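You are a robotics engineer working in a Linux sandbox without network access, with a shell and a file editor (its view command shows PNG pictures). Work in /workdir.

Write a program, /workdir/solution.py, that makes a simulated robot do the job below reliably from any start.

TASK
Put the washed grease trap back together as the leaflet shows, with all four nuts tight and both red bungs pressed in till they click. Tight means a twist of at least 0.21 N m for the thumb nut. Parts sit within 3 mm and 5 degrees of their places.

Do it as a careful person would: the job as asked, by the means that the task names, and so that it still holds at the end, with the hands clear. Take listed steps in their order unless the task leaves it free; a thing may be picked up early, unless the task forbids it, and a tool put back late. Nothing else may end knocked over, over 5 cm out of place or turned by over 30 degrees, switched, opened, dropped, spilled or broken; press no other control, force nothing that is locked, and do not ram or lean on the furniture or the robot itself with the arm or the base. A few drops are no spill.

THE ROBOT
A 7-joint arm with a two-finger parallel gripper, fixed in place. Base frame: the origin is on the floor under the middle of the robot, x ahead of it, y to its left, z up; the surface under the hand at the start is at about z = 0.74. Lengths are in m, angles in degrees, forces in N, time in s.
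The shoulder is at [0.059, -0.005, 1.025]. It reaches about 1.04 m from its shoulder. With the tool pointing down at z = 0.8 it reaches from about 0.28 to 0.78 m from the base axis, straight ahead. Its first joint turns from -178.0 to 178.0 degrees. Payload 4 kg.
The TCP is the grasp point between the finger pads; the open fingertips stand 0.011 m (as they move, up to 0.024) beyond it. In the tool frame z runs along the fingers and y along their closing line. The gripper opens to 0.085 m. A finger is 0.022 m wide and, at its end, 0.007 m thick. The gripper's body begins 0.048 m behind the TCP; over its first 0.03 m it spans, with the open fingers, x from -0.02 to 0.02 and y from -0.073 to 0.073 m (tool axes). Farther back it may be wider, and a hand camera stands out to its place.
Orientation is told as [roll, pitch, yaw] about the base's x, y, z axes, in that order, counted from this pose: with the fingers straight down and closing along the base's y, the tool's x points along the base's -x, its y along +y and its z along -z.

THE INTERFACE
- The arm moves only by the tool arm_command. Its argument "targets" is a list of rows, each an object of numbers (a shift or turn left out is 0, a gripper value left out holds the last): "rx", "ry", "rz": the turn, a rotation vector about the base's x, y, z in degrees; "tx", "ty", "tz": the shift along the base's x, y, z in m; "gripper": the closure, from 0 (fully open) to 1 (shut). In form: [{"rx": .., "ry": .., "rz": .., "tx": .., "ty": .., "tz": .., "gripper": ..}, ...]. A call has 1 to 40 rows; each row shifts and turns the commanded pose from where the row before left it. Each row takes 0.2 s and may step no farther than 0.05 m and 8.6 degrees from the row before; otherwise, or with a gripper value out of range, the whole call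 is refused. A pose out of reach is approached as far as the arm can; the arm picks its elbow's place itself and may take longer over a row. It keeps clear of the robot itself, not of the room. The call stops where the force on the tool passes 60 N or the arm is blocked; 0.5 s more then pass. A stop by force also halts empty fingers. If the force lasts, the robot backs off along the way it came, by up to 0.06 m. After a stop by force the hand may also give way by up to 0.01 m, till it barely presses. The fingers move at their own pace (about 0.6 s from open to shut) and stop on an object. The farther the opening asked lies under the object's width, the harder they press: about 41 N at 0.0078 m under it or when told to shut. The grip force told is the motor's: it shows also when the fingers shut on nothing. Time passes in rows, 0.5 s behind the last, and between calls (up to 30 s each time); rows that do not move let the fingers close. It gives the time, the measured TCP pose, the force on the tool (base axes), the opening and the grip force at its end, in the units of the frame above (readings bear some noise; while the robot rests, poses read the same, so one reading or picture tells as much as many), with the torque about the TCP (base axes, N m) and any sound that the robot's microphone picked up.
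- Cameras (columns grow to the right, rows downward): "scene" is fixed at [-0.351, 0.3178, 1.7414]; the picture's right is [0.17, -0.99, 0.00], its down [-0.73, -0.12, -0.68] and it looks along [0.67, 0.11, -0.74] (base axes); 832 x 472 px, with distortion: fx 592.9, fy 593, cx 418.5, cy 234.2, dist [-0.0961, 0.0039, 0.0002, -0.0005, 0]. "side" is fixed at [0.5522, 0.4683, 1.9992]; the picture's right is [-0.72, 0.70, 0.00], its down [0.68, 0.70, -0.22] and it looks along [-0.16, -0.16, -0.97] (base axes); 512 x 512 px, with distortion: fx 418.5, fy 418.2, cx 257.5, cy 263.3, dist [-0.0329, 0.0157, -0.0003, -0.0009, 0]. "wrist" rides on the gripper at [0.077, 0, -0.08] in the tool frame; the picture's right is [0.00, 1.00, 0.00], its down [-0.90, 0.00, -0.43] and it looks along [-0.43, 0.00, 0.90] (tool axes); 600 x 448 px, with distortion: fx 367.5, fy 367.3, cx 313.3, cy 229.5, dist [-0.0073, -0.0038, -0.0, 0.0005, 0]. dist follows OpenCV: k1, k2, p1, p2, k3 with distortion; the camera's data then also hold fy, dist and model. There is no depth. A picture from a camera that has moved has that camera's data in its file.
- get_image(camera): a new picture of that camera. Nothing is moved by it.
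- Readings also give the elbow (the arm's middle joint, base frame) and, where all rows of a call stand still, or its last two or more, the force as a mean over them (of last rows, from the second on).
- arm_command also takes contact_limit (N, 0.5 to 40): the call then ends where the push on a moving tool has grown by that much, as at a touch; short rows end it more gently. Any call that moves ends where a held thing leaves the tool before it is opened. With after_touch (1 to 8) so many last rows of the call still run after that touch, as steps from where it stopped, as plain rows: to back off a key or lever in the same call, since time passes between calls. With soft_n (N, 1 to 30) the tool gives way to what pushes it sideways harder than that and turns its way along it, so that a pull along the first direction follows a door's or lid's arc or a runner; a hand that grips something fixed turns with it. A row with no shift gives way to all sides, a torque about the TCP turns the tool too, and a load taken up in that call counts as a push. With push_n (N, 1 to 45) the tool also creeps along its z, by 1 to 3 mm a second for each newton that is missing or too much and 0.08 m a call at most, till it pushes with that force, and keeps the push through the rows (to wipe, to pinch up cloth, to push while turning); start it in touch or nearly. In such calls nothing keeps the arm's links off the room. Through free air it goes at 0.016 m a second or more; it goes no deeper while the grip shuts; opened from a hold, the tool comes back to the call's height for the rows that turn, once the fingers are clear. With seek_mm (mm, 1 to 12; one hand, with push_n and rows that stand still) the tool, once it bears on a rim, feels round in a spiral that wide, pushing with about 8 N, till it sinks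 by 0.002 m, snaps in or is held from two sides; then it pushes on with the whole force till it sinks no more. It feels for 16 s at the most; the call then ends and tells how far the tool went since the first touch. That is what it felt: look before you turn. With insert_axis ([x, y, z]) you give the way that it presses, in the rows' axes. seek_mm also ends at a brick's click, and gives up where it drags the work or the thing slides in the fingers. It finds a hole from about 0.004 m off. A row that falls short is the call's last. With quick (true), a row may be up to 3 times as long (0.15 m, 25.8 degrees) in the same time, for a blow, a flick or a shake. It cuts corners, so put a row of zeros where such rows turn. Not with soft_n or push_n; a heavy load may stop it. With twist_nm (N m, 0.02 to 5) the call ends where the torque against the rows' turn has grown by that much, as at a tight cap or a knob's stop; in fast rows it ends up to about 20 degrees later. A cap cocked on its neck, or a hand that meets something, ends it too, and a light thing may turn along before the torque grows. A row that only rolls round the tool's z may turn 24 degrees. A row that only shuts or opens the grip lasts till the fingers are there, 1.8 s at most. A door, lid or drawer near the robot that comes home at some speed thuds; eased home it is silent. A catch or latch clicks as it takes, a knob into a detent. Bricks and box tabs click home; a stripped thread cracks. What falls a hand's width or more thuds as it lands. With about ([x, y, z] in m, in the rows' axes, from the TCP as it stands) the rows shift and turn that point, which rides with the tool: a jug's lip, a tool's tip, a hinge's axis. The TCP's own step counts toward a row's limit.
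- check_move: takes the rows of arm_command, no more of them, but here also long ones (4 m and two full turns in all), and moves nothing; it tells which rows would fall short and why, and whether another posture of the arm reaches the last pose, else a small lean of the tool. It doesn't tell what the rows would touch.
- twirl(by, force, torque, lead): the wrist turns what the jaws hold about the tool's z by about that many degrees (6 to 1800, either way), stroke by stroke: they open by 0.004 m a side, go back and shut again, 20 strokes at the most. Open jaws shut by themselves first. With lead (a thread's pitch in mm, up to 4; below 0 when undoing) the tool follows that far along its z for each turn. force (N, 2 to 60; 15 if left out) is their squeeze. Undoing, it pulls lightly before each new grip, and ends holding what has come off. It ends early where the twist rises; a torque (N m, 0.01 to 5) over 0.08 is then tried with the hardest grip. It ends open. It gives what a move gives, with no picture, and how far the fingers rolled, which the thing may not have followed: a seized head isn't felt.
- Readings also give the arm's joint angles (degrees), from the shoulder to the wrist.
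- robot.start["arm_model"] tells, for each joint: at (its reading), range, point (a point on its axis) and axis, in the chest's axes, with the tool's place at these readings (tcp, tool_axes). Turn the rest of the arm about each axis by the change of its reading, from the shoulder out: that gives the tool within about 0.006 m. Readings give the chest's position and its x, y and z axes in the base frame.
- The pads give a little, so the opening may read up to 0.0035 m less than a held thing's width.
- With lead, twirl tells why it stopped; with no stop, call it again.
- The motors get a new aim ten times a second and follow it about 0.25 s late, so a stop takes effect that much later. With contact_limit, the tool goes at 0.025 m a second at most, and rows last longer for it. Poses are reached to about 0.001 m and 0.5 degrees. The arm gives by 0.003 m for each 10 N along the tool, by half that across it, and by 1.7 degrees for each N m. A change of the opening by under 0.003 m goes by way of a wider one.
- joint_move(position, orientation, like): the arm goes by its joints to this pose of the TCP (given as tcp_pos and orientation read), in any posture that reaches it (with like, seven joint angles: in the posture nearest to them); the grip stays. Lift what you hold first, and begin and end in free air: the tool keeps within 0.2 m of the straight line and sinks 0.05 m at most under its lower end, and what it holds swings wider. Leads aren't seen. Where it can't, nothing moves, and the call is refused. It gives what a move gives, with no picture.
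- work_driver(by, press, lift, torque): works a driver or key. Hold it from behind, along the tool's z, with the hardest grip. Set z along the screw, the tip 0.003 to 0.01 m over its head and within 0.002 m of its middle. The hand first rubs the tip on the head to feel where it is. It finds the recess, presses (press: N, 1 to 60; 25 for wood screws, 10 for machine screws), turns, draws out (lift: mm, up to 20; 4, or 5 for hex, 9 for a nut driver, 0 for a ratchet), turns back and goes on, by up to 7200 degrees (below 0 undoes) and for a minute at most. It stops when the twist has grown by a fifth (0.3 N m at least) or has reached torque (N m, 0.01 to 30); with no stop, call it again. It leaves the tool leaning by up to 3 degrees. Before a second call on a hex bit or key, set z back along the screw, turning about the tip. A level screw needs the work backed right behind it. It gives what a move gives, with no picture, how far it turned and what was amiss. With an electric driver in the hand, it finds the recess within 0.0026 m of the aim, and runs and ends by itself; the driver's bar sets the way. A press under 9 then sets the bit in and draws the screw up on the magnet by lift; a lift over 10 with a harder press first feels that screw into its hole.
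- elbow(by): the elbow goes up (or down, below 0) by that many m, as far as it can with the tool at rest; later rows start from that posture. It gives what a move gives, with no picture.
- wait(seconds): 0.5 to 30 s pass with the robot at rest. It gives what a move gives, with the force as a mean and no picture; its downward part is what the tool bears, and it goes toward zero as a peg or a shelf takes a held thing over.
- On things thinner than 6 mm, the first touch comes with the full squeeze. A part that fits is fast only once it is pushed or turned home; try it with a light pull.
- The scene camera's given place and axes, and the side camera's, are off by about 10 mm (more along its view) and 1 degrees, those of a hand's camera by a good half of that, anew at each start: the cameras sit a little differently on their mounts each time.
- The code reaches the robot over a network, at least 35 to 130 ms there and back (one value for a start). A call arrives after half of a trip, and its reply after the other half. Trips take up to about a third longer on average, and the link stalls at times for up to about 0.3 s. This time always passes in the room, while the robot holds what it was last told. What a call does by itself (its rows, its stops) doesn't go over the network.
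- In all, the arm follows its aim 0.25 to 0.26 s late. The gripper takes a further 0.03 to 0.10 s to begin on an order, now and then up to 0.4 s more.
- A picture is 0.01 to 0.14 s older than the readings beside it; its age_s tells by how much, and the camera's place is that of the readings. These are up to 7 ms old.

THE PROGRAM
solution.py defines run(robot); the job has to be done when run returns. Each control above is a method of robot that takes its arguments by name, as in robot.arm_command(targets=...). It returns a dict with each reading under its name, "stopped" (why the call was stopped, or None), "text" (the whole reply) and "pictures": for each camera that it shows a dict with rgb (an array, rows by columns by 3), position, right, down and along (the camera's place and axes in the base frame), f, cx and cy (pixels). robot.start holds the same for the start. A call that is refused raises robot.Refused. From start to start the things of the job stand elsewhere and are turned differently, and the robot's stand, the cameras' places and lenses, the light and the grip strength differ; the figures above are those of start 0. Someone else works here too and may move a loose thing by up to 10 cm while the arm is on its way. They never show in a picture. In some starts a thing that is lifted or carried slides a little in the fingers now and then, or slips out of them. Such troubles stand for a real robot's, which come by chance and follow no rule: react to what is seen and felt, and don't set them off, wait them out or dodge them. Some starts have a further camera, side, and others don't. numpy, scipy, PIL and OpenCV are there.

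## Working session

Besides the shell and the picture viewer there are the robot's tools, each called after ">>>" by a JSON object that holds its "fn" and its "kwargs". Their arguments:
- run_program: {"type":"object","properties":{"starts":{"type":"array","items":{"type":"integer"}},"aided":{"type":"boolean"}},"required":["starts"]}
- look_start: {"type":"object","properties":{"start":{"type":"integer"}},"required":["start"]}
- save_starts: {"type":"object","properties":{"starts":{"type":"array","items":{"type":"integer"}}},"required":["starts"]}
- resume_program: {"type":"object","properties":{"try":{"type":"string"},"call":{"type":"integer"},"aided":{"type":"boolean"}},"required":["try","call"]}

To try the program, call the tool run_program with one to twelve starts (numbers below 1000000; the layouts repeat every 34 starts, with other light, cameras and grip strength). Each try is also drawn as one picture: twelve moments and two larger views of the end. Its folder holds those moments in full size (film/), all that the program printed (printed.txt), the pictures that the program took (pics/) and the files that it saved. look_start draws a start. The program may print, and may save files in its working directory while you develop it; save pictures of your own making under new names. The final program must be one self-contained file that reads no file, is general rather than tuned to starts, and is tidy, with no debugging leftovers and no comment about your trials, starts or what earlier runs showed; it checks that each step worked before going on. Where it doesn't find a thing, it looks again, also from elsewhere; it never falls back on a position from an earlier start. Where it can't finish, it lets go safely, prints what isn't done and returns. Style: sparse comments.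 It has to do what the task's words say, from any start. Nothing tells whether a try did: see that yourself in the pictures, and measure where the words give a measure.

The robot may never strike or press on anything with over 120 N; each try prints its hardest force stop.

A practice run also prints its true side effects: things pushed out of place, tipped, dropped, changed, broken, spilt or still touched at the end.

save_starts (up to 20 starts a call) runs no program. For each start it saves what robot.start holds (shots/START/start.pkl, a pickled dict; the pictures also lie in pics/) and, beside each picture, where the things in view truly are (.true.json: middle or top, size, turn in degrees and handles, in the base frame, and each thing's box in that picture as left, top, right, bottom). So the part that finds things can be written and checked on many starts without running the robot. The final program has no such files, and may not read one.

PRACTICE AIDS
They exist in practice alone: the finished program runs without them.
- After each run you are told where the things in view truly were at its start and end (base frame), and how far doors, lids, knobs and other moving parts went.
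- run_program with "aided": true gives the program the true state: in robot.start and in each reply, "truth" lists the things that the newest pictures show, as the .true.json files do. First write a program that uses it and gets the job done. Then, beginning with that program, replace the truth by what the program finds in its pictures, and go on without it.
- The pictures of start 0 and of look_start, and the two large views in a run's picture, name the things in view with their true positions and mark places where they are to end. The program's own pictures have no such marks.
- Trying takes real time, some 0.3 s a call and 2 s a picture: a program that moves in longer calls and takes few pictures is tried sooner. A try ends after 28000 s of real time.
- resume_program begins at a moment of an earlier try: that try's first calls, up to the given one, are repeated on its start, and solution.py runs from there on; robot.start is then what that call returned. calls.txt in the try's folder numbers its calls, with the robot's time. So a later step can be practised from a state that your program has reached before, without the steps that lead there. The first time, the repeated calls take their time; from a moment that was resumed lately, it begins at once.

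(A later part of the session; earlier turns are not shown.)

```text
...........................................................................................................................................................................................................................................................................................................................................................................................................................................................................................................................................................................................................................................................................................................................................................................................................................................................................................................................................................................................................................................................................................................................................................................................................................................................................................................................................................................................................................................................................................................................................................................................................................................................................................................................................................................................................................................................................................................................................................................................................................................................................................................................................................................................................................................................................................................................................................................................................................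..................................................................................................................
292 v117 3187s END left 16 real 7.08e+03 cpu 4.46e+03

start 76: the program ran to its end; ended at 1370 s after 699 calls; force stops 0; side effects: none; picture: runs/024_start76/film.png
truly, at the start (base frame, m): grease trap tank middle [0.699, -0.037, 0.808], turned -103.0 degrees; strainer basket middle [0.557, -0.335, 0.794], turned 0.0 degrees; slotted black baffle middle [0.687, -0.332, 0.795], turned 0.0 degrees; blue weir baffle middle [0.64, -0.332, 0.795], turned 0.0 degrees; orange outlet baffle middle [0.735, -0.332, 0.795], turned 0.0 degrees; enzyme cartridge middle [0.557, -0.456, 0.788], turned -144.0 degrees; white standpipe middle [0.487, -0.354, 0.777], turned -125.0 degrees; grey trap bell middle [0.677, -0.546, 0.773], turned 83.0 degrees; grease trap lid middle [0.627, 0.4, 0.776], turned -20.0 degrees; nylon collar middle [0.407, -0.071, 0.744], turned 41.0 degrees; nylon collar middle [0.458, -0.11, 0.748], turned 28.0 degrees; nylon collar middle [0.534, 0.057, 0.748], turned 76.0 degrees; nylon collar middle [0.398, -0.277, 0.744], turned 28.0 degrees; thumb nut middle [0.526, 0.013, 0.751], turned -90.0 degrees; thumb nut middle [0.526, -0.047, 0.751], turned -90.0 degrees; thumb nut middle [0.41, -0.117, 0.747], turned -156.0 degrees
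truly, at the end (base frame, m): grease trap tank middle [0.699, -0.037, 0.808], turned -103.0 degrees; strainer basket middle [0.722, 0.052, 0.797], turned 77.0 degrees; slotted black baffle middle [0.71, 0.008, 0.798], turned 77.0 degrees; blue weir baffle middle [0.699, -0.041, 0.798], turned 77.0 degrees; orange outlet baffle middle [0.688, -0.085, 0.798], turned 77.0 degrees; enzyme cartridge middle [0.704, -0.016, 0.791], turned -127.0 degrees; white standpipe middle [0.68, -0.124, 0.78], turned -48.0 degrees; grey trap bell middle [0.68, -0.125, 0.812], turned 80.0 degrees; grease trap lid middle [0.7, -0.036, 0.878], turned 77.0 degrees; nylon collar middle [0.614, -0.164, 0.864], turned 39.0 degrees; nylon collar middle [0.785, 0.09, 0.864], turned 36.0 degrees; nylon collar middle [0.721, -0.189, 0.864], turned 44.0 degrees; nylon collar middle [0.678, 0.115, 0.864], turned 35.0 degrees; thumb nut middle [0.721, -0.188, 0.876], turned 127.0 degrees; thumb nut middle [0.785, 0.09, 0.876], turned 133.0 degrees; thumb nut middle [0.678, 0.115, 0.876], turned 116.0 degrees
......................................................................................................................................................................................................................................................................................................................................................................................................................................................................................................................................................................................................................................................................................................................................................................................................................................................................................................................................................................................................................................................................................................................................................................................................................................................................................................................................................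............................................................................................................................................................................................................................................................................................................................................................................................................................................................................................................................................................................................................................................................................................................................................................................................................................................................................................................................................................................................................................................................................................................................................................................................
699 v129 1370s END left 0 real 1.54e+03 cpu 53.9

start 78: the program ran to its end; ended at 1624 s after 762 calls; force stops 0; side effects: none; picture: runs/024_start78/film.png
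truly, at the start (base frame, m): grease trap tank middle [0.44, 0.578, 0.808], turned -62.0 degrees; strainer basket middle [0.468, 0.225, 0.794], turned 26.0 degrees; slotted black baffle middle [0.579, 0.322, 0.795], turned 45.0 degrees; blue weir baffle middle [0.546, 0.288, 0.795], turned 45.0 degrees; orange outlet baffle middle [0.613, 0.356, 0.795], turned 45.0 degrees; enzyme cartridge middle [0.67, 0.465, 0.784], turned 171.0 degrees; white standpipe middle [0.387, 0.186, 0.777], turned 131.0 degrees; grey trap bell middle [0.701, 0.149, 0.773], turned -149.0 degrees; grease trap lid middle [0.078, 0.836, 0.777], turned -158.0 degrees; nylon collar middle [0.267, 0.393, 0.748], turned 137.0 degrees; nylon collar middle [0.31, 0.41, 0.748], turned 79.0 degrees; nylon collar middle [0.154, 0.485, 0.748], turned -69.0 degrees; nylon collar middle [0.275, 0.245, 0.744], turned 0.0 degrees; thumb nut middle [0.215, 0.492, 0.751], turned 38.0 degrees; thumb nut middle [0.174, 0.341, 0.747], turned -107.0 degrees; thumb nut middle [0.257, 0.46, 0.751], turned 5.0 degrees
truly, at the end (base frame, m): grease trap tank middle [0.441, 0.578, 0.808], turned -62.0 degrees; strainer basket middle [0.397, 0.657, 0.797], turned -62.0 degrees; slotted black baffle middle [0.42, 0.619, 0.798], turned 118.0 degrees; blue weir baffle middle [0.443, 0.575, 0.798], turned 118.0 degrees; orange outlet baffle middle [0.464, 0.534, 0.798], turned 118.0 degrees; enzyme cartridge middle [0.43, 0.597, 0.791], turned 173.0 degrees; white standpipe middle [0.483, 0.5, 0.78], turned -137.0 degrees; grey trap bell middle [0.483, 0.499, 0.812], turned -49.0 degrees; grease trap lid middle [0.441, 0.579, 0.878], turned 118.0 degrees; nylon collar middle [0.422, 0.73, 0.864], turned 77.0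 degrees; nylon collar middle [0.459, 0.426, 0.864], turned 70.0 degrees; nylon collar middle [0.325, 0.678, 0.864], turned -56.0 degrees; nylon collar middle [0.557, 0.479, 0.864], turned 4.0 degrees; thumb nut middle [0.556, 0.478, 0.876], turned -97.0 degrees; thumb nut middle [0.325, 0.679, 0.876], turned -128.0 degrees; thumb nut middle [0.422, 0.73, 0.876], turned -74.0 degrees
.............................................................................................................................................................................................................................................................................................................................................................................................................................................................................................................................................................................................................................................................................................................................................................................................................................................................................................................................................................................................................................................................................................................................................................................................................................................................................................................................................................................................................................................................................................................................................................................................................................................................................................................................................................................................................................................................................................................................................................................................................................................................................................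......................................................................................................................................................................................................................................................................................................................................................................................................................................................
762 v135 1624s END left 2 real 1.93e+03 cpu 203

start 79: the program ran to its end; ended at 1624 s after 755 calls; force stops 0; side effects: none; picture: runs/024_start79/film.png
truly, at the start (base frame, m): grease trap tank middle [0.301, -0.435, 0.808], turned -135.0 degrees; strainer basket middle [0.016, -0.56, 0.794], turned -45.0 degrees; slotted black baffle middle [0.11, -0.65, 0.795], turned -45.0 degrees; blue weir baffle middle [0.077, -0.617, 0.795], turned -45.0 degrees; orange outlet baffle middle [0.144, -0.684, 0.795], turned -45.0 degrees; enzyme cartridge middle [-0.094, -0.726, 0.784], turned -28.0 degrees; white standpipe middle [0.282, -0.632, 0.773], turned -124.0 degrees; grey trap bell middle [-0.078, -0.541, 0.777], turned -40.0 degrees; grease trap lid middle [0.656, -0.162, 0.777], turned 134.0 degrees; nylon collar middle [0.153, -0.268, 0.748], turned -35.0 degrees; nylon collar middle [0.069, -0.403, 0.748], turned -51.0 degrees; nylon collar middle [0.235, -0.132, 0.744], turned 5.0 degrees; nylon collar middle [0.129, -0.235, 0.744], turned -163.0 degrees; thumb nut middle [0.212, -0.25, 0.751], turned 145.0 degrees; thumb nut middle [0.233, -0.313, 0.751], turned -91.0 degrees; thumb nut middle [0.35, -0.551, 0.747], turned 137.0 degrees
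truly, at the end (base frame, m): grease trap tank middle [0.301, -0.435, 0.808], turned -135.0 degrees; strainer basket middle [0.365, -0.373, 0.797], turned 45.0 degrees; slotted black baffle middle [0.334, -0.403, 0.798], turned 45.0 degrees; blue weir baffle middle [0.298, -0.438, 0.798], turned 45.0 degrees; orange outlet baffle middle [0.264, -0.47, 0.798], turned 45.0 degrees; enzyme cartridge middle [0.316, -0.421, 0.791], turned -8.0 degrees; white standpipe middle [0.237, -0.499, 0.78], turned 176.0 degrees; grey trap bell middle [0.238, -0.498, 0.812], turned -100.0 degrees; grease trap lid middle [0.299, -0.435, 0.878], turned 45.0 degrees; nylon collar middle [0.239, -0.575, 0.864], turned -40.0 degrees; nylon collar middle [0.363, -0.295, 0.864], turned -7.0 degrees; nylon collar middle [0.161, -0.497, 0.864], turned 5.0 degrees; nylon collar middle [0.441, -0.373, 0.864], turned -162.0 degrees; thumb nut middle [0.363, -0.295, 0.876], turned 89.0 degrees; thumb nut middle [0.161, -0.497, 0.876], turned 11.0 degrees; thumb nut middle [0.238, -0.575, 0.876], turned 42.0 degrees
...........................................................................................................................................................................................................................................................................................................................................................................................................................................................................................................................................................................................................................................................................................................................................................................................................................................................................................................................................................................................................................................................................................................................................................................................................................................................................................................................................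........................................................................................................................................................................................................................................................................................................................................................................................................................................................................................................................................................................................................................................................................................................................................................................................................................................................................................................................................................................................................................................................................................................................................................................................................
755 v149 1624s END left 0 real 1.96e+03 cpu 262

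start 81: the program ran to its end; ended at 4194 s after 887 calls; force stops 0; side effects: none; picture: runs/024_start81/film.png
truly, at the start (base frame, m): grease trap tank middle [0.507, 0.493, 0.808], turned 57.0 degrees; strainer basket middle [0.595, 0.121, 0.794], turned 45.0 degrees; slotted black baffle middle [0.685, 0.216, 0.795], turned 45.0 degrees; blue weir baffle middle [0.652, 0.182, 0.795], turned 45.0 degrees; orange outlet baffle middle [0.719, 0.25, 0.795], turned 45.0 degrees; enzyme cartridge middle [0.653, 0.362, 0.784], turned -73.0 degrees; white standpipe middle [0.57, 0.024, 0.777], turned -65.0 degrees; grey trap bell middle [0.854, 0.078, 0.773], turned -39.0 degrees; grease trap lid middle [0.31, 0.654, 0.777], turned -129.0 degrees; nylon collar middle [0.393, 0.286, 0.748], turned -85.0 degrees; nylon collar middle [0.361, 0.254, 0.748], turned 30.0 degrees; nylon collar middle [0.328, 0.305, 0.748], turned -96.0 degrees; nylon collar middle [0.397, 0.226, 0.748], turned 16.0 degrees; thumb nut middle [0.383, 0.126, 0.747], turned 150.0 degrees; thumb nut middle [0.33, 0.358, 0.751], turned 134.0 degrees; thumb nut middle [0.287, 0.393, 0.751], turned 3.0 degrees
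truly, at the end (base frame, m): grease trap tank middle [0.507, 0.493, 0.808], turned 57.0 degrees; strainer basket middle [0.459, 0.418, 0.797], turned 57.0 degrees; slotted black baffle middle [0.482, 0.455, 0.798], turned 57.0 degrees; blue weir baffle middle [0.51, 0.496, 0.798], turned 57.0 degrees; orange outlet baffle middle [0.535, 0.535, 0.798], turned 57.0 degrees; enzyme cartridge middle [0.495, 0.475, 0.791], turned -71.0 degrees; white standpipe middle [0.556, 0.568, 0.78], turned -44.0 degrees; grey trap bell middle [0.556, 0.569, 0.812], turned 2.0 degrees; grease trap lid middle [0.508, 0.493, 0.878], turned -123.0 degrees; nylon collar middle [0.54, 0.643, 0.864], turned -170.0 degrees; nylon collar middle [0.631, 0.583, 0.864], turned 152.0 degrees; nylon collar middle [0.383, 0.404, 0.864], turned -96.0 degrees; nylon collar middle [0.474, 0.344, 0.864], turned 37.0 degrees; thumb nut middle [0.383, 0.126, 0.747], turned 150.0 degrees; thumb nut middle [0.383, 0.404, 0.876], turned -40.0 degrees; thumb nut middle [0.475, 0.344, 0.876], turned -119.0 degrees
........................................................................................................................................................................................................................................................................................................................................................................................................................................................................................................................................................................................................................................................................................................................................................................................................................................................................................................................................................................................................................................................................................................................................................................................................................................................................................................................................................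......................................................................................................................................................................................................................................................................................................................................................................................................................................................................................................................................................................................................................................................................................................................................................................................................................................................................................................................................................................................................................................................................................................................................................................................
887 v233 4194s END left 3 real 5.96e+03 cpu 2.57e+03

start 86: the program ran to its end; ended at 1654 s after 886 calls; force stops 0; side effects: none; picture: runs/024_start86/film.png
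truly, at the start (base frame, m): grease trap tank middle [0.503, 0.479, 0.808], turned 50.0 degrees; strainer basket middle [0.565, 0.147, 0.794], turned 117.0 degrees; slotted black baffle middle [0.705, 0.253, 0.795], turned 36.0 degrees; blue weir baffle middle [0.667, 0.225, 0.795], turned 36.0 degrees; orange outlet baffle middle [0.744, 0.281, 0.795], turned 36.0 degrees; enzyme cartridge middle [0.834, 0.18, 0.788], turned 154.0 degrees; white standpipe middle [0.694, -0.043, 0.773], turned -45.0 degrees; grey trap bell middle [0.697, 0.09, 0.777], turned -166.0 degrees; grease trap lid middle [0.258, 0.735, 0.777], turned 33.0 degrees; nylon collar middle [0.38, 0.577, 0.744], turned -154.0 degrees; nylon collar middle [0.355, 0.541, 0.744], turned 2.0 degrees; nylon collar middle [0.337, 0.166, 0.744], turned 125.0 degrees; nylon collar middle [0.383, 0.209, 0.748], turned -81.0 degrees; thumb nut middle [0.285, 0.517, 0.747], turned 176.0 degrees; thumb nut middle [0.337, 0.235, 0.751], turned -13.0 degrees; thumb nut middle [0.545, 0.337, 0.747], turned 141.0 degrees
truly, at the end (base frame, m): grease trap tank middle [0.502, 0.479, 0.808], turned 51.0 degrees; strainer basket middle [0.446, 0.409, 0.797], turned 51.0 degrees; slotted black baffle middle [0.473, 0.443, 0.798], turned 51.0 degrees; blue weir baffle middle [0.505, 0.482, 0.798], turned 51.0 degrees; orange outlet baffle middle [0.534, 0.517, 0.798], turned 51.0 degrees; enzyme cartridge middle [0.489, 0.462, 0.791], turned 150.0 degrees; white standpipe middle [0.558, 0.549, 0.78], turned -9.0 degrees; grey trap bell middle [0.558, 0.548, 0.812], turned -140.0 degrees; grease trap lid middle [0.503, 0.479, 0.878], turned 51.0 degrees; nylon collar middle [0.455, 0.333, 0.864], turned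 -179.0 degrees; nylon collar middle [0.635, 0.554, 0.864], turned 17.0 degrees; nylon collar middle [0.55, 0.625, 0.864], turned -71.0 degrees; nylon collar middle [0.369, 0.402, 0.864], turned -75.0 degrees; thumb nut middle [0.454, 0.333, 0.876], turned 47.0 degrees; thumb nut middle [0.635, 0.555, 0.876], turned -92.0 degrees; thumb nut middle [0.55, 0.624, 0.876], turned -49.0 degrees
.......................................................................................................................................................................................................................................................................................................................................................................................................................................................................................................................................................................................................................................................................................................................................................................................................................................................................................................................................................................................................................................................................................................................................................................................................................................................................................................................................................................................................................................................................................................................................................................................................................................................................................................................................................................................................................................................................................................................................................................................................................................................................................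...........................................................................................................................................................................................................................................................................................................................................................................................................................................................
886 v151 1654s END left 0 real 1.85e+03 cpu 76.9

start 90: the program ran to its end; ended at 1541 s after 830 calls; force stops 0; side effects: none; picture: runs/024_start90/film.png
truly, at the start (base frame, m): grease trap tank middle [0.479, 0.536, 0.808], turned -123.0 degrees; strainer basket middle [0.528, 0.154, 0.794], turned -74.0 degrees; slotted black baffle middle [0.65, 0.251, 0.795], turned 45.0 degrees; blue weir baffle middle [0.617, 0.218, 0.795], turned 45.0 degrees; orange outlet baffle middle [0.684, 0.285, 0.795], turned 45.0 degrees; enzyme cartridge middle [0.734, 0.045, 0.784], turned 152.0 degrees; white standpipe middle [0.621, 0.056, 0.777], turned -34.0 degrees; grey trap bell middle [0.621, -0.058, 0.773], turned 80.0 degrees; grease trap lid middle [0.124, 0.703, 0.776], turned 110.0 degrees; nylon collar middle [0.337, 0.32, 0.748], turned 61.0 degrees; nylon collar middle [0.413, 0.246, 0.748], turned 105.0 degrees; nylon collar middle [0.297, 0.284, 0.748], turned 103.0 degrees; nylon collar middle [0.449, 0.307, 0.744], turned 54.0 degrees; thumb nut middle [0.506, 0.297, 0.747], turned 152.0 degrees; thumb nut middle [0.517, 0.355, 0.747], turned 35.0 degrees; thumb nut middle [0.378, 0.293, 0.751], turned -45.0 degrees
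truly, at the end (base frame, m): grease trap tank middle [0.479, 0.536, 0.808], turned -123.0 degrees; strainer basket middle [0.527, 0.612, 0.797], turned -123.0 degrees; slotted black baffle middle [0.503, 0.576, 0.798], turned 57.0 degrees; blue weir baffle middle [0.478, 0.533, 0.798], turned 57.0 degrees; orange outlet baffle middle [0.453, 0.494, 0.798], turned 57.0 degrees; enzyme cartridge middle [0.491, 0.555, 0.791], turned -166.0 degrees; white standpipe middle [0.43, 0.461, 0.78], turned 17.0 degrees; grey trap bell middle [0.431, 0.461, 0.812], turned 132.0 degrees; grease trap lid middle [0.478, 0.537, 0.878], turned 57.0 degrees; nylon collar middle [0.603, 0.627, 0.864], turned 116.0 degrees; nylon collar middle [0.51, 0.687, 0.864], turned -123.0 degrees; nylon collar middle [0.356, 0.445, 0.864], turned 106.0 degrees; nylon collar middle [0.449, 0.386, 0.864], turned 56.0 degrees; thumb nut middle [0.51, 0.686, 0.876], turned -25.0 degrees; thumb nut middle [0.603, 0.627, 0.876], turned -160.0 degrees; thumb nut middle [0.448, 0.386, 0.876], turned -115.0 degrees
....................................................................................................................................................................................................................................................................................................................................................................................................................................................................................................................................................................................................................................................................................................................................................................................................................................................................................................................................................................................................................................................................................................................................................................................................................................................................................................................................................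..............................................................................................................................................................................................................................................................................................................................................................................................................................................................................................................................................................................................................................................................................................................................................................................................................................................................................................................................................................................................................................................................................................................................................................................................
830 v140 1541s END left 2 real 1.73e+03 cpu 76.9

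start 94: the program ran to its end; ended at 1658 s after 869 calls; force stops 0; side effects: none; picture: runs/024_start94/film.png
truly, at the start (base frame, m): grease trap tank middle [0.767, -0.004, 0.808], turned -134.0 degrees; strainer basket middle [0.557, -0.285, 0.794], turned 0.0 degrees; slotted black baffle middle [0.687, -0.282, 0.795], turned 0.0 degrees; blue weir baffle middle [0.64, -0.282, 0.795], turned 0.0 degrees; orange outlet baffle middle [0.735, -0.282, 0.795], turned 0.0 degrees; enzyme cartridge middle [0.414, -0.36, 0.784], turned -97.0 degrees; white standpipe middle [0.536, -0.466, 0.773], turned 27.0 degrees; grey trap bell middle [0.466, -0.279, 0.777], turned -174.0 degrees; grease trap lid middle [0.639, 0.426, 0.777], turned 143.0 degrees; nylon collar middle [0.408, 0.148, 0.744], turned 143.0 degrees; nylon collar middle [0.535, 0.053, 0.748], turned 172.0 degrees; nylon collar middle [0.411, 0.054, 0.744], turned -172.0 degrees; nylon collar middle [0.486, -0.077, 0.748], turned -137.0 degrees; thumb nut middle [0.467, 0.132, 0.751], turned -66.0 degrees; thumb nut middle [0.488, 0.02, 0.751], turned 168.0 degrees; thumb nut middle [0.411, -0.02, 0.747], turned -98.0 degrees
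truly, at the end (base frame, m): grease trap tank middle [0.767, -0.003, 0.808], turned -134.0 degrees; strainer basket middle [0.83, 0.059, 0.797], turned 46.0 degrees; slotted black baffle middle [0.798, 0.03, 0.798], turned 46.0 degrees; blue weir baffle middle [0.764, -0.007, 0.798], turned 46.0 degrees; orange outlet baffle middle [0.733, -0.04, 0.798], turned 46.0 degrees; enzyme cartridge middle [0.781, 0.011, 0.791], turned -51.0 degrees; white standpipe middle [0.706, -0.068, 0.78], turned 114.0 degrees; grey trap bell middle [0.705, -0.068, 0.812], turned -107.0 degrees; grease trap lid middle [0.768, -0.003, 0.878], turned 46.0 degrees; nylon collar middle [0.905, 0.062, 0.864], turned -9.0 degrees; nylon collar middle [0.629, -0.068, 0.864], turned 167.0 degrees; nylon collar middle [0.707, -0.144, 0.864], turned -174.0 degrees; nylon collar middle [0.826, 0.139, 0.864], turned -73.0 degrees; thumb nut middle [0.708, -0.145, 0.876], turned 147.0 degrees; thumb nut middle [0.826, 0.138, 0.876], turned 113.0 degrees; thumb nut middle [0.905, 0.062, 0.876], turned 26.0 degrees
...............................................................................................................................................................................................................................................................................................................................................................................................................................................................................................................................................................................................................................................................................................................................................................................................................................................................................................................................................................................................................................................................................................................................................................................................................................................................................................................................................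...................................................................................................................................................................................................................................................................................................................................................................................................................................................................................................................................................................................................................................................................................................................................................................................................................................................................................................................................................................................................................................................................................................................................................................................................
869 v146 1658s END left 0 real 1.83e+03 cpu 64.9
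```

```bash
cd /workdir; wc -l src/*.py; ls
```

```text
    97 src/a_core.py
   339 src/b_shapes.py
   353 src/c_vision.py
   238 src/d_arm.py
   377 src/e_scene.py
   452 src/f_hand.py
   263 src/g_job.py
    63 src/z_debug.py
  2182 total
pics
runs
shots
solution.py
src
start0
tools
v
```

```bash
cd /workdir; cat tools/pr.sh tools/ev.sh tools/t.sh; ls tries 2>/dev/null | tail -30
```

```text
#!/bin/bash
grep -v '^\.\.\.\.' /workdir/runs/$1/printed.txt | grep -v -E '^\s+[~^]+|^  File|^    | spot | tray ' | cut -c1-${2:-200}
#!/bin/bash
for d in /workdir/runs/$1_start${2:-*}; do echo "=== $(basename $d)"; grep -E "${3:-SLID|SLIPPED|find again|NOT CONF|!!|LOST|pecked|seek|Failed|Error|pressed|NOTE}" $d/printed.txt | grep -v -E 'sank and bears|^  ' | sed 's/; the commanded pose is now the measured one//' | cut -c1-130; done
#!/bin/bash
awk -v a=$2 -v b=$3 '$1>=a&&$1<=b' /workdir/runs/${1/_/_start}/trace.txt | sed -E "s/'contact_limit'/c/; s/ +/ /g; s/stopped in row/ROW/; s/: the force on the tool changed.*/ touch/; s/, /,/g" | cut -c1-${4:-215}
```

```bash
cd /workdir; cat src/a_core.py src/d_arm.py
```

```text
"""Reassembles the grease trap in the leaflet's order, guided by the hand camera and by touch."""
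import collections
import contextlib
import copy
import functools
import itertools
import operator

import cv2
import numpy as np
from scipy.spatial.transform import Rotation

MM = 0.001
X, Y, Z = np.eye(3)
TABLE = 0.74
FINGERS_DOWN = np.diag([-1.0, 1.0, -1.0, 1.0])
first, second = operator.itemgetter(0), operator.itemgetter(1)


class Failed(Exception):
    """A step did not work out."""


class Slipped(Failed):
    """The held part has left the fingers."""


class Stuck(Failed):
    """The held part withstands a light pull."""


# ---------------------------------------------------------------- poses (4 x 4, metres, degrees)

def shift(offset):
    pose = np.eye(4)
    pose[:3, 3] = offset
    return pose


def turn(vector):
    pose = np.eye(4)
    pose[:3, :3] = cv2.Rodrigues(np.radians(np.asarray(vector, float)))[0]
    return pose


def stand(x, y, z, yaw=0.0):
    return shift((x, y, z)) @ turn(Z * yaw)


def raised(pose, height):
    return shift(Z * height) @ pose


def swing(point, vector):
    return shift(point) @ turn(vector) @ shift(-np.asarray(point))


def inverse(pose):
    back = np.eye(4)
    back[:3, :3] = pose[:3, :3].T
    back[:3, 3] = -pose[:3, 3] @ pose[:3, :3]
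    return back


def apply(pose, points):
    return np.asarray(points) @ pose[:3, :3].T + pose[:3, 3]


def turn_between(a, b):
    return Rotation.from_matrix(b[:3, :3] @ a[:3, :3].T).as_rotvec(degrees=True)


def heading(vector):
    return np.degrees(np.arctan2(vector[1], vector[0]))


def slant(pose):
    return np.degrees(np.arccos(np.clip(pose[2, 2], -1, 1)))


def wrap(angle, period=360):
    return (angle + period / 2) % period - period / 2


def norm(vectors):
    return np.linalg.norm(vectors, axis=-1)


def unit(vectors):
    return vectors / (norm(vectors)[..., None] + 1e-12)


def tool_axes(yaw, tilt=0.0, roll=0.0):
    """Tool orientation whose camera looks toward yaw; a negative tilt raises the camera."""
    return turn(Z * yaw) @ turn(X * roll) @ turn(-Y * tilt) @ FINGERS_DOWN


# ---------------------------------------------------------------- reach and clearance

UPPER_ARM, FOREARM, HAND = 0.421, 0.314, 0.3095
NEAREST, FARTHEST, CRAMPED = 0.25, 0.731, 0.2
WIDE = 0.085
SIDE_STIFFNESS = 3000


def hand_balls(gap):
    """The gripper, its camera and the wrist as balls: x, y, z in tool axes and a radius."""
    half, tip = gap / 2, tip_length(gap)
    finger = [(x, half + 0.0037, tip - z, 0.004) for x in (-0.0075, 0, 0.0075) for z in (0.0035, 0.009, 0.016, 0.027)]
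    finger += [(x, half + y, tip - 0.0013, 0.0015) for x in (-0.0097, 0.0097) for y in (0.0013, 0.0057)]
    finger += [(0, half + 0.008, tip - 0.015, 0.006), (0, half + 0.01, tip - 0.028, 0.009)]
    for x in (-0.01, 0.01):
        joint, knuckle = np.array([x, half + 0.023, tip - 0.051, 0.01]), np.array([x, 0.058, -0.076, 0.013])
        finger += [(x, half + 0.009, tip - 0.045, 0.0095), (x, 0.045, -0.09, 0.016), *np.linspace(joint, knuckle, 4)]
    body = [(*point, 0.014) for point in circle(8) * 0.026 - Z * 0.078]
    body += [(0, 0, -0.104, 0.04), *[(0, 0, z, 0.048) for z in np.arange(-0.145, -0.34, -0.035)]]
    body += [(0.083, 0, -0.088, 0.028), (0.06, 0, -0.115, 0.03), (0.05, 0, -0.2, 0.03)]
    body += [(-0.05, y, z, 0.014) for y in (-0.008, 0.008) for z in (-0.094, -0.107, -0.12)]
    body += [(0.055, y, -0.165, 0.03) for y in (-0.025, 0.025)]
    return np.vstack([finger, np.array(finger) * (1, -1, 1, 1), body])


def clearance(poses, balls, things, enough=0.03):
    """For each tool pose, the room between its balls and whatever rises above the lowest of them."""
    poses = np.asarray(poses)
    points = np.einsum("nij,bj->nbi", poses[:, :3, :3], balls[:, :3]) + poses[:, None, :3, 3]
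    radii = np.broadcast_to(balls[:, 3], points.shape[:2])
    lowest = (points[..., 2] - radii).min()
    room = np.full(radii.shape, enough)
    for thing in things:
        near = norm(points - thing.place) < thing.shape.extent + radii + enough
        if near.any():
            room[near] = np.minimum(room[near], thing.distance(points[near], lowest) - radii[near])
    return room.min(1)


def drawn_back(poses, height):
    """Tool poses lifted by a height without any move across the pads."""
    across, moved = poses[..., :3, 1], poses.copy()
    way = Z - across * across[..., 2:]
    moved[..., :3, 3] += way / np.maximum(way[..., 2:], 0.5) * height
    return moved


def lean_and_spin(pose):
    axis = np.cross(-Z, pose[:3, 2])
    lean = unit(axis) * np.degrees(np.arctan2(norm(axis), -pose[2, 2]))
    return lean, heading((turn(-lean) @ pose @ FINGERS_DOWN)[:, 0])


# ---------------------------------------------------------------- the arm

class Arm:
    def __init__(self, robot):
        self.robot, self.camera, self.heard = robot, Camera(), ""
        joints = robot.start["arm_model"]["point"]
        self.shoulder = np.add(robot.start["chest position"], [*joints[0][:2], joints[1][2]])
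        self.note(robot.start)
        self.aim, self.asked_gap, self.facing = self.pose, self.gap, heading(self.wrist(self.pose))
        self.unload()

    def unload(self):
        self.load, self.foot, self.least_gap = np.zeros((0, 4)), np.zeros(3), -1.0

    def note(self, reading):
        self.reading, self.gap = reading, reading["finger_gap"]
        pose = shift(reading["tcp_pos"])
        pose[:3, :3] = Rotation.from_euler("xyz", reading["orientation"], degrees=True).as_matrix()
        self.pose = pose @ FINGERS_DOWN
        self.force = np.array(reading.get("mean force", reading["wrist_force"]))
        self.heard += "".join(line for line in reading.get("text", "").splitlines() if line.startswith("heard"))

    def call(self, control, **arguments):
        try:
            return getattr(self.robot, control)(**arguments)
        except self.robot.Refused as refusal:
            self.aim = self.pose
            raise Failed(f"the robot refused {control} ({refusal})") from refusal

    def wrist(self, poses):
        return poses[..., :3, 3] - HAND * poses[..., :3, 2] - self.shoulder

    def posture(self, poses):
        """Stretch of the arm, bend of the wrist and angle of the last joint, with the elbow up."""
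        wrist, across, along = self.wrist(poses), poses[..., :3, 1], poses[..., :3, 2]
        stretch, out = norm(wrist), unit(wrist)
        cosine = np.clip((stretch ** 2 + FOREARM ** 2 - UPPER_ARM ** 2) / (2 * stretch * FOREARM), -1, 1)[..., None]
        left = unit(np.cross(Z, out))
        forearm = out * cosine - np.cross(out, left) * np.sqrt(1 - cosine ** 2)
        hinge = unit(np.cross(along, forearm))
        bend = np.arccos(np.clip((forearm * along).sum(-1), -1, 1)) * np.sign(0.3 - (hinge * left).sum(-1))
        roll = np.arctan2((np.cross(across, hinge) * along).sum(-1), (hinge * across).sum(-1))
        return stretch, np.degrees(bend), np.degrees(roll)

    def strain(self, poses, slack=0.0):
        """How near each pose takes the arm to its limits; infinite beyond them."""
        stretch, bend, roll = self.posture(np.asarray(poses))
        ahead = apply(turn(-Z * self.facing), self.wrist(np.asarray(poses)))
        cosine = np.clip((stretch ** 2 + UPPER_ARM ** 2 - FOREARM ** 2) / (2 * stretch * UPPER_ARM), -1, 1)
        upper_arm = np.degrees(np.arccos(ahead[..., 2] / stretch) - np.arccos(cosine))
        within = (stretch > NEAREST) & (stretch < FARTHEST + slack) & (bend > 15) & (bend < 110) & (np.abs(roll) < 172)
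        within &= (norm(ahead[..., :2]) > CRAMPED) & (ahead[..., 0] > 0.03)
        strain = (roll / 140) ** 2 + 3 * (ramp(stretch, 0.7, 0.735) + ramp(stretch, 0.29, 0.25) + ramp(bend, 25, 15)
                                          + ramp(np.abs(roll), 150, 172) + ramp(upper_arm, 16, 6))
        return np.where(within, strain, np.inf)

    def leaned(self, pose):
        """The pose, leaned about the foot of what is held by the few degrees that bring it within reach."""
        axis, pivot = unit(np.cross(self.wrist(pose), Z)), apply(pose, self.foot)
        for angle in np.arange(0, 8.1, 0.25):
            trial = swing(pivot, axis * angle) @ pose
            if norm(self.wrist(trial)) < FARTHEST + 0.5 * MM:
                break
        return trial

    def drawn_in(self, pose):
        """The pose, shifted level toward or away from the shoulder until the arm can stretch to it."""
        wrist = self.wrist(pose)
        level = np.sqrt(max(np.clip(norm(wrist), NEAREST, FARTHEST) ** 2 - wrist[2] ** 2, CRAMPED ** 2))
        return shift(np.r_[unit(wrist[:2]) * level - wrist[:2], 0]) @ pose

    def blend(self, start, end):
        """Closely spaced poses from start to end that turn the way the last joint allows."""
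        (lean, spin), (end_lean, end_spin) = lean_and_spin(start), lean_and_spin(end)
        rolls = [self.posture(pose)[2] for pose in (start, end)]
        for index, pose in enumerate((start, end)):
            if norm(turn_between(pose, self.aim)) < 1:
                rolls[index] = self.reading["joint angles"][6] + wrap(rolls[index] - self.reading["joint angles"][6])
        rough = rolls[1] - rolls[0] + wrap(heading(self.wrist(end)) - heading(self.wrist(start)))
        by, move = rough + wrap(end_spin - spin - rough), end[:3, 3] - start[:3, 3]
        count = int(max(norm(move) / 0.025, np.hypot(by, norm(end_lean - lean)) / 7.5)) + 1
        return [self.drawn_in(shift(start[:3, 3] + move * t) @ turn(lean + (end_lean - lean) * t)
                              @ turn(Z * (spin + by * t)) @ FINGERS_DOWN) for t in np.arange(1, count + 1) / count]

    def follow(self, poses, gap=None, rest=0, step=0.03, **limits):
        """Goes through the poses; returns why it stopped early, or None."""
        start, rows = self.aim, []
        for pose in map(self.leaned, poses):
            change = np.r_[pose[:3, 3] - self.aim[:3, 3], turn_between(self.aim, pose)]
            count = int(max(norm(change[:3]) / step, norm(change[3:]) / 8.4)) + 1
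            rows += [dict(zip(("tx", "ty", "tz", "rx", "ry", "rz"), (change / count).tolist()))] * count
            start, self.aim = self.aim, pose
        rows += [{}] * rest
        if gap is not None and abs(gap - self.asked_gap) > 3.1 * MM:
            rows = [{**(rows or [{}])[0], "gripper": float(np.clip(1 - gap / WIDE, 0, 1))}] + rows[1:]
            self.asked_gap = gap
        for begin in range(0, len(rows), 40):
            self.note(self.call("arm_command", targets=rows[begin:begin + 40], **limits))
            trace(self, rows[begin:begin + 40], limits)  #DBG
            stop, text = self.reading["stopped"], self.reading["text"]
            if "now the measured" in text or "push_n" in limits:
                self.aim = self.pose
            elif stop:
                line = self.aim[:3, 3] - start[:3, 3]
                share = (self.pose[:3, 3] - start[:3, 3]) @ line / (line @ line + 1e-12)
                twist = turn_between(start, self.aim) * np.clip(share, 0, 1)
                self.aim = shift(line * share) @ swing(start[:3, 3], twist) @ start
                self.trim(0)
            elif "out of reach" in text:
                far = norm((self.pose - self.aim)[:3, 3]) > 4 * MM or norm(turn_between(self.pose, self.aim)) > 3
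                stop, self.aim = "it fell short" if far else None, self.pose
            if self.gap < self.least_gap:
                raise Slipped("it slipped out of the fingers")
            if stop:
                return stop
        if rest >= 2 and norm(self.force[:2]) < 1.5:
            self.trim(0.5)
        return None

    def trim(self, share):
        """Moves the kept idea of the commanded pose toward the measured one."""
        foot = apply(self.aim, self.foot)
        miss, twist = apply(self.pose, self.foot) - foot, turn_between(self.aim, self.pose)
        if norm(miss) > 4 * MM or norm(twist) > 2:
            self.aim = self.pose
        else:
            self.aim = shift(miss * share) @ swing(foot, twist * share / 2) @ self.aim

    def feel(self, pose, limit=5, rest=1):
        """Goes to a pose gently; true if something is touched on the way."""
        return bool(self.follow([pose], rest=rest, contact_limit=limit))

    def settle(self, pose):
        """Goes to a pose gently and works off the joints' play; true if something is touched."""
        for _ in range(5):
            if self.feel(pose, 4, 2):
                return True
            miss = apply(self.pose, self.foot) - apply(pose, self.foot)
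            if norm(miss[:2]) < 0.45 * MM or norm(self.force[:2]) > 1.5:
                break
            self.trim(0.5)
        return False

    def relax(self):
        """Gives way to a sideways push until it is gone."""
        for _ in range(5):
            self.rest()
            if norm(self.force[:2]) < 1.5:
                break
            self.follow([shift(self.force * (1, 1, 0) / SIDE_STIFFNESS) @ self.aim])

    def set_gap(self, gap):
        self.follow([], gap)

    def rest(self):
        self.note(self.call("wait", seconds=0.5))

    def bears(self, weight):
        if -self.force[2] > weight - 1:
            self.rest()
        return -self.force[2] > weight

    def raise_elbow(self):
        if abs(self.reading["joint angles"][2]) > 45:
            self.note(self.call("elbow", by=0.3))
            self.trim(0.5)
        if abs(self.reading["joint angles"][2]) > 80:
            self.unwind()

    def unwind(self):
        """Brings the arm by its joints into a plain posture high over the table."""
        self.follow([self.drawn_in(raised(self.aim, max(0.0, 1.15 - self.aim[2, 3])))])
        if self.pose[2, 3] > 1.05:
            home = apply(stand(*self.shoulder[:2], 1.15, self.facing), X * 0.42)
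            self.note(self.call("joint_move", position=home.tolist(), orientation=[0, 0, float(wrap(self.facing + 180))],
                                like=[float(self.facing), 10, 0, 80, 0, 90, 0]))
            log("NOTE unwound", self.reading["joint angles"])  #DBG
            self.aim = self.pose

    def look(self):
        view = View(self.call("get_image", camera="wrist")["pictures"]["wrist"], self.camera, self.pose, self.gap)
        keep(self, view)  #DBG
        return view
```

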